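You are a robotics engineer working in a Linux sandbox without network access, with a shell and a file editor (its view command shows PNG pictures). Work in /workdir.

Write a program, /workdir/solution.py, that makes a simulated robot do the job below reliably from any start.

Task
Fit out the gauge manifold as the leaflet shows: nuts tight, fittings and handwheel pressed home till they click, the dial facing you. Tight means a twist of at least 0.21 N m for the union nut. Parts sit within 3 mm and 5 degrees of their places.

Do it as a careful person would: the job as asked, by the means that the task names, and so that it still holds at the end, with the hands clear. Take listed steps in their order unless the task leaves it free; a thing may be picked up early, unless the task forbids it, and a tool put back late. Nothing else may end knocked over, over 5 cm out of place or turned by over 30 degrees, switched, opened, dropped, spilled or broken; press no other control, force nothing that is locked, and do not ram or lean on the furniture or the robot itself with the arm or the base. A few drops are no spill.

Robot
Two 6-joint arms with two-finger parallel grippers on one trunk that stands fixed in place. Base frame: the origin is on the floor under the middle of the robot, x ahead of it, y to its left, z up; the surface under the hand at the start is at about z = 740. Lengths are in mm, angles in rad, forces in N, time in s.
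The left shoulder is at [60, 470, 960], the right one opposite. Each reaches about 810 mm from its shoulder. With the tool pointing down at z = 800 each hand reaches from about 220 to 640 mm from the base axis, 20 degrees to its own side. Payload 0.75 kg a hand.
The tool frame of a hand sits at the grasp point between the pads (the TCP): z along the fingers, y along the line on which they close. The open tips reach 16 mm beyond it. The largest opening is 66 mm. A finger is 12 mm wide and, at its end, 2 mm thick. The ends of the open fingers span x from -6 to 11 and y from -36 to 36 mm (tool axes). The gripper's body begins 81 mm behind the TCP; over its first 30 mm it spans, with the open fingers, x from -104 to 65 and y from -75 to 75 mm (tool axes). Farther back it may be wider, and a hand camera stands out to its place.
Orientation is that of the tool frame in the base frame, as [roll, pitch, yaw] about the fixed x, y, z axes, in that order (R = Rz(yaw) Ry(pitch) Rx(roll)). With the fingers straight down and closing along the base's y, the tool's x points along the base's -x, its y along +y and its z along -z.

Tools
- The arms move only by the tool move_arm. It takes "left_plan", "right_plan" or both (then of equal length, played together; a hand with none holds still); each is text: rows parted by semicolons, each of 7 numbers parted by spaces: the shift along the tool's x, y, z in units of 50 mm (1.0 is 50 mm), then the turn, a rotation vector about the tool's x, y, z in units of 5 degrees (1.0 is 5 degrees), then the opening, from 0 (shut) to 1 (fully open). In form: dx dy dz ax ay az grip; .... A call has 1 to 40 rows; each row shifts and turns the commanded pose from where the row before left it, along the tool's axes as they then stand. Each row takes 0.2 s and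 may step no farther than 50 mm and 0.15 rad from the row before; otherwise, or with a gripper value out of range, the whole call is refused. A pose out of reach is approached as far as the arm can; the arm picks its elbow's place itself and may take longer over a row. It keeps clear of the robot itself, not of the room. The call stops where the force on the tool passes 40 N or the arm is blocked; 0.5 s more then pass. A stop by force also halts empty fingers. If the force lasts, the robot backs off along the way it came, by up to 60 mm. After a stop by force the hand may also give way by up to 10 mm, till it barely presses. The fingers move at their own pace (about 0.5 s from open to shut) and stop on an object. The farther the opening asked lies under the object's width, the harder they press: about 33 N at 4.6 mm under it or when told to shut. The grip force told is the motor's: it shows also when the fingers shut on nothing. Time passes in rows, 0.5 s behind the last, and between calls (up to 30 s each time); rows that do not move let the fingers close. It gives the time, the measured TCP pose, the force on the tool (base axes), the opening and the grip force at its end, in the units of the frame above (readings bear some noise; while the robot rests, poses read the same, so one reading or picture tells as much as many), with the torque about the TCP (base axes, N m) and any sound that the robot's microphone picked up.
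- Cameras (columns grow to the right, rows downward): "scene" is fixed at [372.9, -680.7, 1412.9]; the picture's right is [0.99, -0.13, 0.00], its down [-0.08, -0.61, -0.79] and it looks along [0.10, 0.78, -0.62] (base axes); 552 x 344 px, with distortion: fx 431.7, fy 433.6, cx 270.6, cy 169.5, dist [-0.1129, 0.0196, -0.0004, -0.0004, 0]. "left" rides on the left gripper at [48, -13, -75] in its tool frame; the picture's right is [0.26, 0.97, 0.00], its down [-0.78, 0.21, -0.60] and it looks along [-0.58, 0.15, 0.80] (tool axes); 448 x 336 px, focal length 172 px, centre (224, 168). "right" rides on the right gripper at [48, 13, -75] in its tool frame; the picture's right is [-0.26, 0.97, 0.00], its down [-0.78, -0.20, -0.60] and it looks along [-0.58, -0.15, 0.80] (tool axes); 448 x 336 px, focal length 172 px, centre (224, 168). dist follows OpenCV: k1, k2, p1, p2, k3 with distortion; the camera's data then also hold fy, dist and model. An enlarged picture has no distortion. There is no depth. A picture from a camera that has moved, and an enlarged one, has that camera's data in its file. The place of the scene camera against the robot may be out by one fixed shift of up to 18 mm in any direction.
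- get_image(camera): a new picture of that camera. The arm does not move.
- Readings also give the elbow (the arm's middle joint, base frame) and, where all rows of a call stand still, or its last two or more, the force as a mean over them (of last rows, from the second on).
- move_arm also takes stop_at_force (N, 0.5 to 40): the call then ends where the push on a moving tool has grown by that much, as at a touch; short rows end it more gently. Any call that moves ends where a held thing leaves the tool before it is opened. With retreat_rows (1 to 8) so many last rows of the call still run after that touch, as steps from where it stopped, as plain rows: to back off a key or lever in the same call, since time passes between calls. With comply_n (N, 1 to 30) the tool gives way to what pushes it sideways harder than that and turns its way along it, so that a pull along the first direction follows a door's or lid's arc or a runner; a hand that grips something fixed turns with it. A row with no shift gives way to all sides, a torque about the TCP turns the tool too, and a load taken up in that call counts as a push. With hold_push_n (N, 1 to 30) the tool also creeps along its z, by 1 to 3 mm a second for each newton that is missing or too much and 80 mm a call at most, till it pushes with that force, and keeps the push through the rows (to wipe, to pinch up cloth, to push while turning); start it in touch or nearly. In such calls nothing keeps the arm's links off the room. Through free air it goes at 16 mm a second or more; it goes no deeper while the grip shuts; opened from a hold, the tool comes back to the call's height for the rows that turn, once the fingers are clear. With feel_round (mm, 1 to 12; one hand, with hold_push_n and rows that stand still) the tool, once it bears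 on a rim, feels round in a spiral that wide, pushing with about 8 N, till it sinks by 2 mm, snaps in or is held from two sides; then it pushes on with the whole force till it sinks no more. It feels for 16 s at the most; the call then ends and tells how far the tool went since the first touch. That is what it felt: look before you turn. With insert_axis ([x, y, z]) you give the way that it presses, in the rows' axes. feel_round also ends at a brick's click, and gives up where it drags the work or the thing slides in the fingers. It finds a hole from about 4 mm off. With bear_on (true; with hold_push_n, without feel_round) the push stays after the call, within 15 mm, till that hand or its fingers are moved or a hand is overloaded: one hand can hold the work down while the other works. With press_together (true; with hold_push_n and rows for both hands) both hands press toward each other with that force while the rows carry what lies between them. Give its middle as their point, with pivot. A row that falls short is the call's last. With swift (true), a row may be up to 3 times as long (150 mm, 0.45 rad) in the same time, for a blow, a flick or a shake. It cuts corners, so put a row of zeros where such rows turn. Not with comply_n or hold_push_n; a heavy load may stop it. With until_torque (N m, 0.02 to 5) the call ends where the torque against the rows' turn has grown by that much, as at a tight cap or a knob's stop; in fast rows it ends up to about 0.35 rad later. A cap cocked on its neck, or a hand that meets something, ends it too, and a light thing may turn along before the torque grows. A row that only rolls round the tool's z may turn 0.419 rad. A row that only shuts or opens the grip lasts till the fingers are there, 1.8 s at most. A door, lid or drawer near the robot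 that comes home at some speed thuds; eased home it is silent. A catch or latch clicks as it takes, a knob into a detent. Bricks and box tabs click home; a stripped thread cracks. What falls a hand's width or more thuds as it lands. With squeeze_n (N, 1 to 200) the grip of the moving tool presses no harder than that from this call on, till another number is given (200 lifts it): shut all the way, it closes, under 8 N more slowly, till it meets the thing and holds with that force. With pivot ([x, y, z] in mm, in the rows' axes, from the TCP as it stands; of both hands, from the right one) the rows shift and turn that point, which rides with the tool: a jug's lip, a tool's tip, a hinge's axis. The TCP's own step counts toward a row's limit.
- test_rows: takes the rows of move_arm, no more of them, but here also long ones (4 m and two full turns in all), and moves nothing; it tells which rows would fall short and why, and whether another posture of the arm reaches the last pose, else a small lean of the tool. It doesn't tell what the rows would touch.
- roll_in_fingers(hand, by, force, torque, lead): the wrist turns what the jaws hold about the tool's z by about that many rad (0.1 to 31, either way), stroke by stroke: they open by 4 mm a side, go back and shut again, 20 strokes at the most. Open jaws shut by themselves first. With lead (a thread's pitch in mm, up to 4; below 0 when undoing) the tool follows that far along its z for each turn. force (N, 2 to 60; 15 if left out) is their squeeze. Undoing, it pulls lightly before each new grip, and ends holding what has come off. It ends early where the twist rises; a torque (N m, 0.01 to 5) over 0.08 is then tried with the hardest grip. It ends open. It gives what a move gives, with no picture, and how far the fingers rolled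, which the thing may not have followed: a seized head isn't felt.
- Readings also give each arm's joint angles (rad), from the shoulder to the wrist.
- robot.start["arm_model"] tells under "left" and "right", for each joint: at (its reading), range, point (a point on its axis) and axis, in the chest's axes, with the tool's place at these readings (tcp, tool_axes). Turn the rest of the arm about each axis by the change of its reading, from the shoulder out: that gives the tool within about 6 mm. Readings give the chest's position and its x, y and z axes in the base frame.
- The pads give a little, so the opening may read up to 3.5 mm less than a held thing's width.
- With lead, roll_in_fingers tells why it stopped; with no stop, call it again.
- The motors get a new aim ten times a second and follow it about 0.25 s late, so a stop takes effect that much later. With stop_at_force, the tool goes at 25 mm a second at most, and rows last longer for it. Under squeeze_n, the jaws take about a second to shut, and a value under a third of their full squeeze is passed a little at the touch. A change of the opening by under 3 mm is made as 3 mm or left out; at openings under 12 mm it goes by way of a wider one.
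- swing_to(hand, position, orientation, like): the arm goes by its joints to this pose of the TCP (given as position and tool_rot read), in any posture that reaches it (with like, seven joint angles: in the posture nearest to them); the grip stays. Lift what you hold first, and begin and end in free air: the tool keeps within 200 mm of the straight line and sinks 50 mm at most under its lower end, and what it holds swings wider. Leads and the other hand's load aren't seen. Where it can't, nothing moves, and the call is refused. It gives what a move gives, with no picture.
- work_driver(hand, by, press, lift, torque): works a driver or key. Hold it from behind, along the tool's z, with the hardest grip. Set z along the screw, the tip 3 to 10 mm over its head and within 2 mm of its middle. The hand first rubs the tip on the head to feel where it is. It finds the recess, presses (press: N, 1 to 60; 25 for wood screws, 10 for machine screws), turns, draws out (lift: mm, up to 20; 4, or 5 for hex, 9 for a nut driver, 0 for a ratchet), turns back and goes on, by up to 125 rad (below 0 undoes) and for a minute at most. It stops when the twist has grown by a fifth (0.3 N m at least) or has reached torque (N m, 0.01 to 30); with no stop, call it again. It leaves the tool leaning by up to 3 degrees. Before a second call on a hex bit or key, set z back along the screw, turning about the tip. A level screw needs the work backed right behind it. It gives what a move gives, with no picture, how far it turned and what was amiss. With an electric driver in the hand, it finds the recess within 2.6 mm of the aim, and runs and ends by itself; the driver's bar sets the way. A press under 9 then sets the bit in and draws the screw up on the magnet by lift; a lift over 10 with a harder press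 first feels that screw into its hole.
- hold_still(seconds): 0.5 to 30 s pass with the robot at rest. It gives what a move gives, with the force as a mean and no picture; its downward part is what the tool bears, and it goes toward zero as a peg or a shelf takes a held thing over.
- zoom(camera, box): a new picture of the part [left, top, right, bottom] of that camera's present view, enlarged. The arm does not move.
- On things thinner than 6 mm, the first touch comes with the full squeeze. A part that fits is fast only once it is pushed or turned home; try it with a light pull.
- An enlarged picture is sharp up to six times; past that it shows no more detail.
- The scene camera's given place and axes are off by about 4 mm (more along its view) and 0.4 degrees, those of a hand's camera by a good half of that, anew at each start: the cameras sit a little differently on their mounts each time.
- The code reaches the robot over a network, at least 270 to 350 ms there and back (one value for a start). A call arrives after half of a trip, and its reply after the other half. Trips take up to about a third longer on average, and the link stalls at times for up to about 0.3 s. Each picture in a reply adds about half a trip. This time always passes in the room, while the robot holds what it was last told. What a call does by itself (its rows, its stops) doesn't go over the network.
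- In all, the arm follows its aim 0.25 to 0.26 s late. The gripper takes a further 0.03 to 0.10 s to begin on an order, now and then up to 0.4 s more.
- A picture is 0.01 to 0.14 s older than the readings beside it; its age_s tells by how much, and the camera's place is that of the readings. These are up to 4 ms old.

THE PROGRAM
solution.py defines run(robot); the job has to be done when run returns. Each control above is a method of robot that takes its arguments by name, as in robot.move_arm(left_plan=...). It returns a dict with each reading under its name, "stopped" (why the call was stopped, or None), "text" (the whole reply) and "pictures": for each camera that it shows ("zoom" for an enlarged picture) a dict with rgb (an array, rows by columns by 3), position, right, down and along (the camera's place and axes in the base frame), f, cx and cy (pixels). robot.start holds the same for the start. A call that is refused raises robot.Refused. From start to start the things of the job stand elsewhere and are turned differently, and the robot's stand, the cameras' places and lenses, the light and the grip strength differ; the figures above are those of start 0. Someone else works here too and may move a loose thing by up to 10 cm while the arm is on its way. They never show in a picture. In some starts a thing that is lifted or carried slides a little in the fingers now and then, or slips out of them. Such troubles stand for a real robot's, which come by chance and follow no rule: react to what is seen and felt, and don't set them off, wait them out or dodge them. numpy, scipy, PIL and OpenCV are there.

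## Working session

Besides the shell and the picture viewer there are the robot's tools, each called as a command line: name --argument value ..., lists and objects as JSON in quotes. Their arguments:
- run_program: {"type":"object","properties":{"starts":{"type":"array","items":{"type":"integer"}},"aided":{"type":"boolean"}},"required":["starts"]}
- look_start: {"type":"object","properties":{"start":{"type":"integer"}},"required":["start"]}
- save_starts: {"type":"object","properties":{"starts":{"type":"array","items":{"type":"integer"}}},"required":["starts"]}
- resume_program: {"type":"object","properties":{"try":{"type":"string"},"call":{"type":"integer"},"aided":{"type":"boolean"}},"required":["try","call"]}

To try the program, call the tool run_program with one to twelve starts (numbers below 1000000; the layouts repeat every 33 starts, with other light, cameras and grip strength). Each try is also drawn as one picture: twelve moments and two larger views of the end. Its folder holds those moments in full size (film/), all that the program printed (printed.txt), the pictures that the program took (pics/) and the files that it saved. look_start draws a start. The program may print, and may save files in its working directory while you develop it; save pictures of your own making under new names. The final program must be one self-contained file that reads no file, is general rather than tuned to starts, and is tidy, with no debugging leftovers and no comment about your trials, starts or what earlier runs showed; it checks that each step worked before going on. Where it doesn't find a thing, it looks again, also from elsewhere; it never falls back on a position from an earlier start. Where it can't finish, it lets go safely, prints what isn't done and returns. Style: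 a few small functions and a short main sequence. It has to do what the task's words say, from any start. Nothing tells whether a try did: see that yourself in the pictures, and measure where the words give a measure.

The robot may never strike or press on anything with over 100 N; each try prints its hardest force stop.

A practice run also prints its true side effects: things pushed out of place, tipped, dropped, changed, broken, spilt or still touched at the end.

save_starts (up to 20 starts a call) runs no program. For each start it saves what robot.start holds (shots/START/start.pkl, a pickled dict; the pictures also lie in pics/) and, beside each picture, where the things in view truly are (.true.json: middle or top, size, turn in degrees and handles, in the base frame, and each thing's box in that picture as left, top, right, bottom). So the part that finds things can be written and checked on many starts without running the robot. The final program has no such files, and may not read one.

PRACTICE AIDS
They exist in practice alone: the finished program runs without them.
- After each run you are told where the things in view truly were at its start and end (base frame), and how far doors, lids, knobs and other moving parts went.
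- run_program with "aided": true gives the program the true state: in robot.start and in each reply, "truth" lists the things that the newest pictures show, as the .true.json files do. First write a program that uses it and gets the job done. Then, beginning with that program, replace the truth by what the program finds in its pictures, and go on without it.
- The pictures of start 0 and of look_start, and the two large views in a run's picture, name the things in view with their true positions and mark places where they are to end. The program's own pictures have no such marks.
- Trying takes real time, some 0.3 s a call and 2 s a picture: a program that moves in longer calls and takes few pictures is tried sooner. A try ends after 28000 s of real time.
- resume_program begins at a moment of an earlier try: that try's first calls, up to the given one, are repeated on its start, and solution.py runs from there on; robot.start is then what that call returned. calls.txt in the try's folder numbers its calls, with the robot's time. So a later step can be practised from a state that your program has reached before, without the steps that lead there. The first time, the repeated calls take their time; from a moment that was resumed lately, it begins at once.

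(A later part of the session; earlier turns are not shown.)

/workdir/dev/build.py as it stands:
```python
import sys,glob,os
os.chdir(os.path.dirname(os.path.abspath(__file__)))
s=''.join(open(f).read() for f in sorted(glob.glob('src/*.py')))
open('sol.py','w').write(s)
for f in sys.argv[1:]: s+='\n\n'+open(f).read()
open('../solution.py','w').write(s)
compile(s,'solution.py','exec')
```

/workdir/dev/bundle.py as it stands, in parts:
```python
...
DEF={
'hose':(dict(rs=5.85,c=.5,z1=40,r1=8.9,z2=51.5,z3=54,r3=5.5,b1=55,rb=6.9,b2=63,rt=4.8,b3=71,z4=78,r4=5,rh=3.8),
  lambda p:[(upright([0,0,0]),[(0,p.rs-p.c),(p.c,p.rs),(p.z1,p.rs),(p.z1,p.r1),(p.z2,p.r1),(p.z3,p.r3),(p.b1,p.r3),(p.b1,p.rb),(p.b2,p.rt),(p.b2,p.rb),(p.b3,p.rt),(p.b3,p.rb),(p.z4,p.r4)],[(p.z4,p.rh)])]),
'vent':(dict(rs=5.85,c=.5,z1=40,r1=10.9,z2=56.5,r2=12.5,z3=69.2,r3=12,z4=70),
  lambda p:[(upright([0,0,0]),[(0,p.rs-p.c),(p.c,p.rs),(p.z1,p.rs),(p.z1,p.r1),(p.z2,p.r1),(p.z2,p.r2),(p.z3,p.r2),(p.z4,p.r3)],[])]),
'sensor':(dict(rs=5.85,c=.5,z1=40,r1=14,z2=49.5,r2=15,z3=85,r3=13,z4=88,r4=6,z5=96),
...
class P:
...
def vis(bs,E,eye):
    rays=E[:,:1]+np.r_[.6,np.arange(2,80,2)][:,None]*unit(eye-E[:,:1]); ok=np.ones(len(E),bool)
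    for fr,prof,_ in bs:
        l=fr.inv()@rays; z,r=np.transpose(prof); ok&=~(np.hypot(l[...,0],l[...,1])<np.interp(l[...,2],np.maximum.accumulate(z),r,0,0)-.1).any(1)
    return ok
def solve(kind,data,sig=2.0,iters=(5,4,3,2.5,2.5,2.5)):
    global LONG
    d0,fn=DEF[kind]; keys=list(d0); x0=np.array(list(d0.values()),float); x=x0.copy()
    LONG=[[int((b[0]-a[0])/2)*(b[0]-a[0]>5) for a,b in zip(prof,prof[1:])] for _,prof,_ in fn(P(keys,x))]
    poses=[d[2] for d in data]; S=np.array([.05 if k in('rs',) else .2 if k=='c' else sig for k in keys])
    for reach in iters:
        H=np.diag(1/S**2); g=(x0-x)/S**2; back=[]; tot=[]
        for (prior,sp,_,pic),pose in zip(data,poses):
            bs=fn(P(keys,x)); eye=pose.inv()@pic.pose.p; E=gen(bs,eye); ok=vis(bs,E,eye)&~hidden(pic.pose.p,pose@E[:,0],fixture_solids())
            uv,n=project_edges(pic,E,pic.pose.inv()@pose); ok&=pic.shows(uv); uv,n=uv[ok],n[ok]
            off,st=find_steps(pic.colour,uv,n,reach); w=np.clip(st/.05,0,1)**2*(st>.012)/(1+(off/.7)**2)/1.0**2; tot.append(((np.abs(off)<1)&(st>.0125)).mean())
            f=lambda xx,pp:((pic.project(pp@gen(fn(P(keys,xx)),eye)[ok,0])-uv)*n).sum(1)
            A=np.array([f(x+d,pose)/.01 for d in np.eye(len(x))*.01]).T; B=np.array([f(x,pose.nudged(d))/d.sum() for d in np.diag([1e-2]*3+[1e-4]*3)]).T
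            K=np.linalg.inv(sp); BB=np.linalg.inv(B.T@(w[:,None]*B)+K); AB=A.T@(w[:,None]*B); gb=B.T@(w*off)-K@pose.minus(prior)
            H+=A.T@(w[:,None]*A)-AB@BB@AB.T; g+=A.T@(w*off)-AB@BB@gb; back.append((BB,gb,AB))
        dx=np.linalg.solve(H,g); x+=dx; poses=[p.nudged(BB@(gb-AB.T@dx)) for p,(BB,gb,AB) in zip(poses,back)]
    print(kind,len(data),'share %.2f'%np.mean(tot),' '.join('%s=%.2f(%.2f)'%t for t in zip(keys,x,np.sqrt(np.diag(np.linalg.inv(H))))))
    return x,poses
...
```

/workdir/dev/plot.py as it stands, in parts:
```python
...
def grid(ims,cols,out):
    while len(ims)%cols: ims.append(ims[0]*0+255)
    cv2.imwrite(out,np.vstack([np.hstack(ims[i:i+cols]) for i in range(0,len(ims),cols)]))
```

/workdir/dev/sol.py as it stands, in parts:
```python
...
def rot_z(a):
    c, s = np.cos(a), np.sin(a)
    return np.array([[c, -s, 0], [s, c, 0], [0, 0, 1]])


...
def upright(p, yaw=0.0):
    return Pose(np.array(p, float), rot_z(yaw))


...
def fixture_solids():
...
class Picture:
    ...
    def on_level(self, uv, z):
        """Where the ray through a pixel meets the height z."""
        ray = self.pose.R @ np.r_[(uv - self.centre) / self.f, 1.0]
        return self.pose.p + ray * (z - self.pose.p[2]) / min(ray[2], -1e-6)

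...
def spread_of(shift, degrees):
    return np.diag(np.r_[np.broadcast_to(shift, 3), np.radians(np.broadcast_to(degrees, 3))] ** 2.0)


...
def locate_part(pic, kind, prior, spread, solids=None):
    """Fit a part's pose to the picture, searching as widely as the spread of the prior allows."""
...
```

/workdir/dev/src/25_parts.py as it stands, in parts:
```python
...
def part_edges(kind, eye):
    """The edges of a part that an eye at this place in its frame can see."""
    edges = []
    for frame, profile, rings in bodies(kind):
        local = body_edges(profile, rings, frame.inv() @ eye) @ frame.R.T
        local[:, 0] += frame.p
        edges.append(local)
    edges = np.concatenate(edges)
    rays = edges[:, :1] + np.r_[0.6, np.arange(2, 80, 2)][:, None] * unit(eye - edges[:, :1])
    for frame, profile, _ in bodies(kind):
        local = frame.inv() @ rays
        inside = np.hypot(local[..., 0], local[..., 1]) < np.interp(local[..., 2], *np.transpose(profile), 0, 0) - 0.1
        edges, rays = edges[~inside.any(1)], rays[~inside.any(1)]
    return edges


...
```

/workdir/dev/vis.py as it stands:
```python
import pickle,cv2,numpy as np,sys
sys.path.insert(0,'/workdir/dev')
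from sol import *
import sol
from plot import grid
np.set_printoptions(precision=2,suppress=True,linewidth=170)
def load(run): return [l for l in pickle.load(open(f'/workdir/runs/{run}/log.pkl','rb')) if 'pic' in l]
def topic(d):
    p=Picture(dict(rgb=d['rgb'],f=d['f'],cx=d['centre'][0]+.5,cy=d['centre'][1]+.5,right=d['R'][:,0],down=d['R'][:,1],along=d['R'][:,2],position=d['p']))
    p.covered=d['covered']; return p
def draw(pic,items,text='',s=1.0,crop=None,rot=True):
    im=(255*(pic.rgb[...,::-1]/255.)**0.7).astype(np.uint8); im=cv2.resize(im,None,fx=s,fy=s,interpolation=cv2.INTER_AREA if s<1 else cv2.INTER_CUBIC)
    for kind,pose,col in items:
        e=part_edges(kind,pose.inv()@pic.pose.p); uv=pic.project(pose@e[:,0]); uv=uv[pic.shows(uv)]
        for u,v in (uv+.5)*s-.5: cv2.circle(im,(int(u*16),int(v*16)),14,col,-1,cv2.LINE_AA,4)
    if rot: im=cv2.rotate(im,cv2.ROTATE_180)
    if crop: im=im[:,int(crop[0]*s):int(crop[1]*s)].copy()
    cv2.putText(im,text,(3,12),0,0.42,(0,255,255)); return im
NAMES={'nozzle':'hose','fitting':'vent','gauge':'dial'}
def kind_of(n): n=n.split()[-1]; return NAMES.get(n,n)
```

View /tmp/a.png

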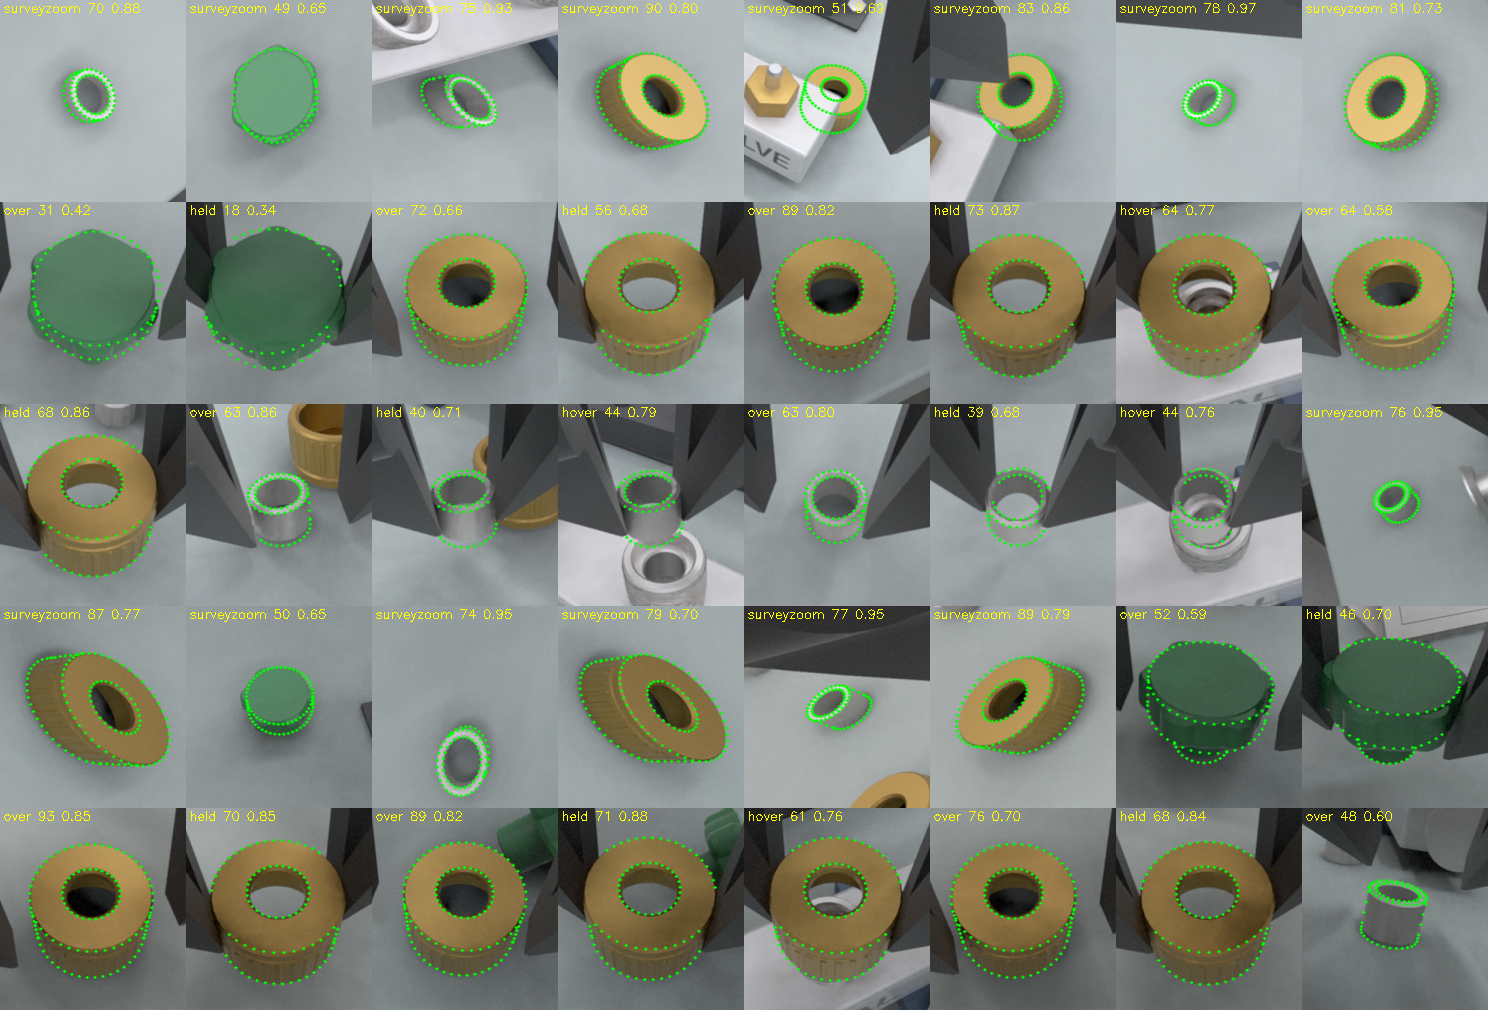

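```bash
cd /workdir/dev; cat > bundle2.py <<'E'
from bundle import *
import bundle
O=upright([0,0,0])
DEF.update({
'ferrule':(dict(r=7.95,z0=.3,z1=11.7,ri=6.1,zt=12),lambda p:[(O,[(p.z0,p.r),(p.z1,p.r)],[(p.zt,p.ri)])]),
'nut':(dict(r0=15.7,z0=.4,r=15.9,z1=18,zt=18.5,ri=7.4),lambda p:[(O,[(p.z0,p.r0),(p.z1,p.r)],[(p.zt,p.ri)])]),
'handwheel':(dict(rh=8,z1=13.5,r=15.9,z2=23.7,c=13.5,rl=4.5,l1=14,l2=23.2),lambda p:[(O,[(0,p.rh),(p.z1,p.rh),(p.z1,p.r),(p.z2,p.r)],[])]+[(upright(rot_z(k*np.pi/3)[:,0]*p.c),[(p.l1,p.rl),(p.l2,p.rl)],[]) for k in range(6)]),
})
F=pickle.load(open('/tmp/fits2.pkl','rb'))
for kind in sys.argv[1:]:
    data=[(f[4],f[5],f[6],topic(f[7])) for f in F if f[3]==kind]
    if kind=='handwheel':
        d0,fn=DEF[kind]; bs=fn(P(d0,d0.values())); sol.bodies=lambda k:bs
        new=[]
        for prior,sp,_,pic in data:
            sp=sp+spread_of(0,[0,0,20]); f=locate_part(pic,kind,prior,sp,fixture_solids()); new.append((prior,sp,f.pose,pic))
        for l in load('018_start6')[15:18]:
            pic=topic(l['pic']); c=pic.on_level(np.array(np.nonzero((pic.colour[...,1]<-.25))[::-1]).mean(1),21 if l['tag']!='lift' else 36); prior=upright([c[0],c[1],c[2]-21]); sp=spread_of([2,2,.7 if l['tag']!='lift' else 5],[.5,.5,20])
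            new.append((prior,sp,locate_part(pic,kind,prior,sp).pose,pic))
        data=new
    x,poses=solve(kind,data,sig=1.0,iters=(5,4,4,3,3,2.5,2.5,2.5))
    if kind=='handwheel':
        bs=fn(P(d0,x)); grid([draw(d[3],[(kind,p,(0,255,255))],'',0.8,(70,380)) for d,p in zip(data,poses)],5,'/tmp/a.png')
E
python3 bundle2.py ferrule nut & python3 bundle2.py handwheel; wait
```

```text
ferrule 28 share 0.78 r=8.15(0.01) z0=-0.53(0.26) z1=10.90(0.25) ri=6.00(0.01) zt=10.94(0.25)
nut 34 share 0.81 r0=16.06(0.02) z0=0.91(0.24) r=15.84(0.02) z1=18.09(0.22) zt=18.91(0.22) ri=7.42(0.01)
handwheel 9 share 0.44 rh=8.36(0.15) z1=13.14(0.20) r=15.69(0.03) z2=23.10(0.18) c=13.01(0.04) rl=4.80(0.03) l1=13.84(0.20) l2=22.58(0.18)
```

View /tmp/a.png

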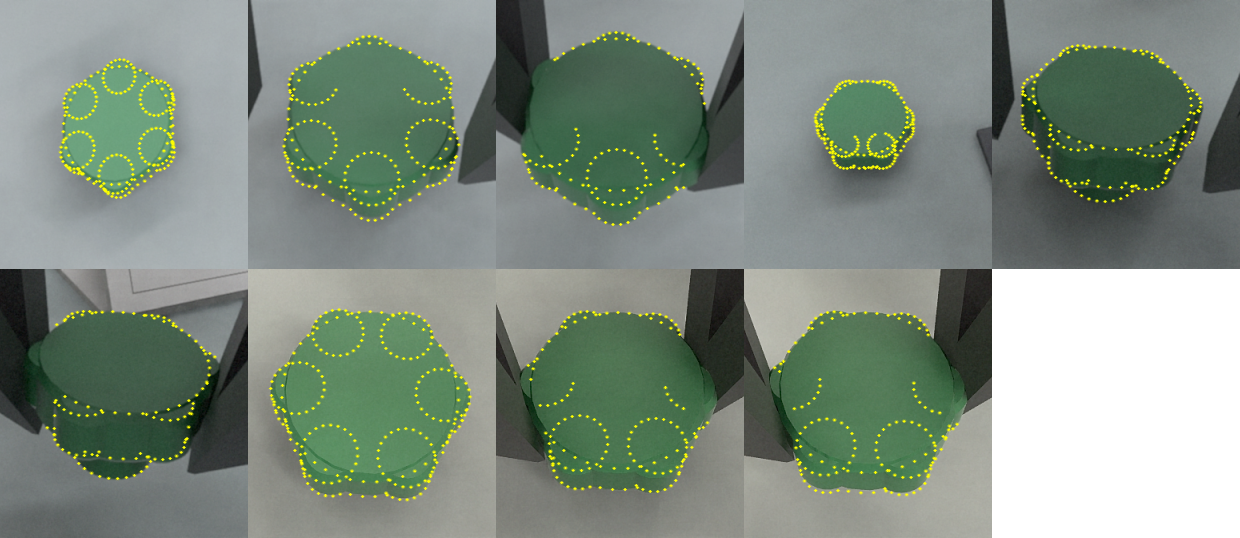

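```bash
cd /workdir/dev; sed -i 's/np.r_\[.6,np.arange/np.r_[.1,.7,np.arange/' bundle.py; sed -i 's/np.r_\[0.6, np.arange/np.r_[0.1, 0.7, np.arange/' src/25_parts.py; python3 build.py; sed -i "s/.05 if k in('rs',)/.05 if k in('rs','zt') or (kind=='handwheel' and k=='z2') else 1 if (kind,k)==('handwheel','c')/" bundle.py; sed -i 's/c=13.5,rl=4.5,l1=14,l2=23.2/c=13,rl=4.8,l1=14.3,l2=23.1/' bundle2.py
python3 bundle2.py ferrule nut & python3 bundle2.py handwheel; wait
```

```text
ferrule 28 share 0.78 r=8.12(0.01) z0=0.50(0.07) z1=11.91(0.05) ri=5.97(0.01) zt=11.96(0.05)
nut 34 share 0.82 r0=16.09(0.02) z0=0.51(0.08) r=15.86(0.01) z1=17.71(0.05) zt=18.52(0.05) ri=7.43(0.01)
handwheel 9 share 0.75 rh=7.35(0.08) z1=14.63(0.12) r=15.72(0.03) z2=23.67(0.05) c=12.32(0.05) rl=5.44(0.04) l1=15.84(0.08) l2=23.08(0.06)
```

```bash
cd /workdir/dev; cat t_plan.py t_hard2.py; git -C /workdir status 2>/dev/null | head -3; cp -r src src_v1
```

```text
import sys,json,time; sys.path.insert(0,'/workdir/dev')
from sol import *
import pickle
np.set_printoptions(precision=1,suppress=True,linewidth=170)
class Fake:
    def __init__(s,start): s.start=start
def layout(st):
    S=pickle.load(open(f'/workdir/shots/{st}/start.pkl','rb')); T={}
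    for cam in('scene','left','right'):
        t=json.load(open(f'/workdir/shots/{st}/pics/000_{cam}.true.json'))
        for x in (t if isinstance(t,list) else t['things']): T[(x['name'],tuple(x['centre']))]=x
    T=list(T.values())
    for name,y in(('dial gauge',-40),('vent fitting',-110),('vacuum sensor',100)):
        d=[t for t in T if t['name']==name]
        if d: M=vec(d[0]['centre'][0]-110,d[0]['centre'][1]-y,740); break
    c=Cell(Fake(S))
    for a in c.arms: a.place_in(upright(M))
    for t in T:
        k=t['name'].split()[-1]
        if k in('ferrule','nut','handwheel'): c.parts.append(Part(k,upright([*(vec(*t['centre'])-M)[:2],0])))
    return c,M
def desc(c,p,k):
    if not k.arm: return 'NONE'
    S=c.obstacles(p); w=opening_for(p.kind)
    return '%s c%.0f t%.0f r%.1f/%.1f'%(k.arm.name[0],k.cost,np.degrees(np.arccos(-k.pick.R[2,2])),room_for(k.arm,k.pick,w,S),room_for(k.arm,k.place,w,S))
if __name__=='__main__':
  for st in map(int,sys.argv[1:]):
    c,M=layout(st); out=[]; t0=time.time()
    for p in c.parts[4:]:
        k=plan_carry(c,p,upright([330-M[0],-M[1],60]))
        if k.cost>35: out.append(f'{p.kind}{p.foot[:2]} '+desc(c,p,k))
    print(st,M[:2],len(c.parts)-4,' | '.join(out),'%.0fs'%(time.time()-t0))
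from t_plan import *
from scipy.optimize import differential_evolution
cases=[(1,(224,-36)),(2,(208,-50)),(3,(224,76)),(4,(175,64)),(6,(189,-86)),(9,(182,44)),(11,(42,-57)),(16,(179,42)),(19,(170,-80))]
def opt(c,a,p,S,maxpad,tmax=62):
    w=opening_for(p.kind)-2; H=SHAPES[p.kind][0][1]; h0=a.heading_to(p.foot)
    def pose(x):
        dh,tilt,pad,ahead,z=x
        R=attitude(h0+dh,tilt); R=turn(rot_z(np.radians(h0+dh))@vec(np.radians(pad),0,0))@R
        return Pose(p.foot+UP*z+rot_z(np.radians(h0+dh))@vec(ahead+3.4*np.sin(np.radians(tilt)),0,4.85*np.sin(np.radians(tilt)))-R@vec(PAD_X,0,TIP_Z),R)
    def f(x):
        g=pose(x); return max(0,a.stretch(g)-602)-min(room_for(a,g,w,S),6)+0.01*x[1]+0.02*abs(x[2])
    r=differential_evolution(f,[(-60,60),(0,tmax),(-maxpad,maxpad+1e-6),(-3,3),(4,H-5)],popsize=10,maxiter=25,seed=0,polish=False,tol=0)
    g=pose(r.x); return room_for(a,g,w,S)-max(0,a.stretch(g)-602),r.x
for st,xy in cases[int(sys.argv[1])::2]:
    c,M=layout(st); p=min(c.parts,key=lambda p:np.hypot(*(p.foot[:2]-xy))); S=c.obstacles(p); print(st,p.kind,p.foot[:2],M[:2])
    for mp in(0,12):
        print('   pad',mp,[(a.name[0],'%.1f'%r,x) for a in c.arms for r,x in[opt(c,a,p,S,mp)] if r>-8],flush=True)
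    for F in c.parts[:4]:
        c2=Cell(c.robot); c2.arms=c.arms; c2.parts=[x for x in c.parts if x is not F]; S2=c2.obstacles(p)
        for a,b in(c.arms,c.arms[::-1]):
            r,x=opt(c,a,p,S2,0,52)
            if r>1.5:
                c3=Cell(c.robot); c3.parts=c.parts; c3.arms=[b]; k=plan_carry(c3,F,F.pose)
                print('   without',F.kind,a.name[0],'%.1f'%r,x,'other:',desc(c,F,k),flush=True)
```

```bash
cd /workdir/dev; ls; wc -l src/*.py
```

```text
__pycache__
armfit.py
build.py
bundle.py
bundle2.py
circ.py
e1.py
e10.py
e2.py
e3.py
e4.py
e5.py
e6.py
e7.py
e8.py
e9.py
fing.py
fit0.py
fit1.py
fric.py
lib0.py
mont.py
plot.py
sect.sh
show.py
sol.py
spyread.py
src
src_v1
stiff.py
t_cal.py
t_fit.py
t_hard.py
t_hard2.py
t_loose.py
t_plan.py
t_x.py
unwarp.py
vis.py
xh.py
xm.py
xs.py
  246 src/10_geometry.py
  245 src/20_vision.py
   92 src/25_parts.py
  266 src/30_arm.py
   76 src/40_cell.py
  149 src/45_plan.py
  135 src/50_moves.py
 1209 total
```

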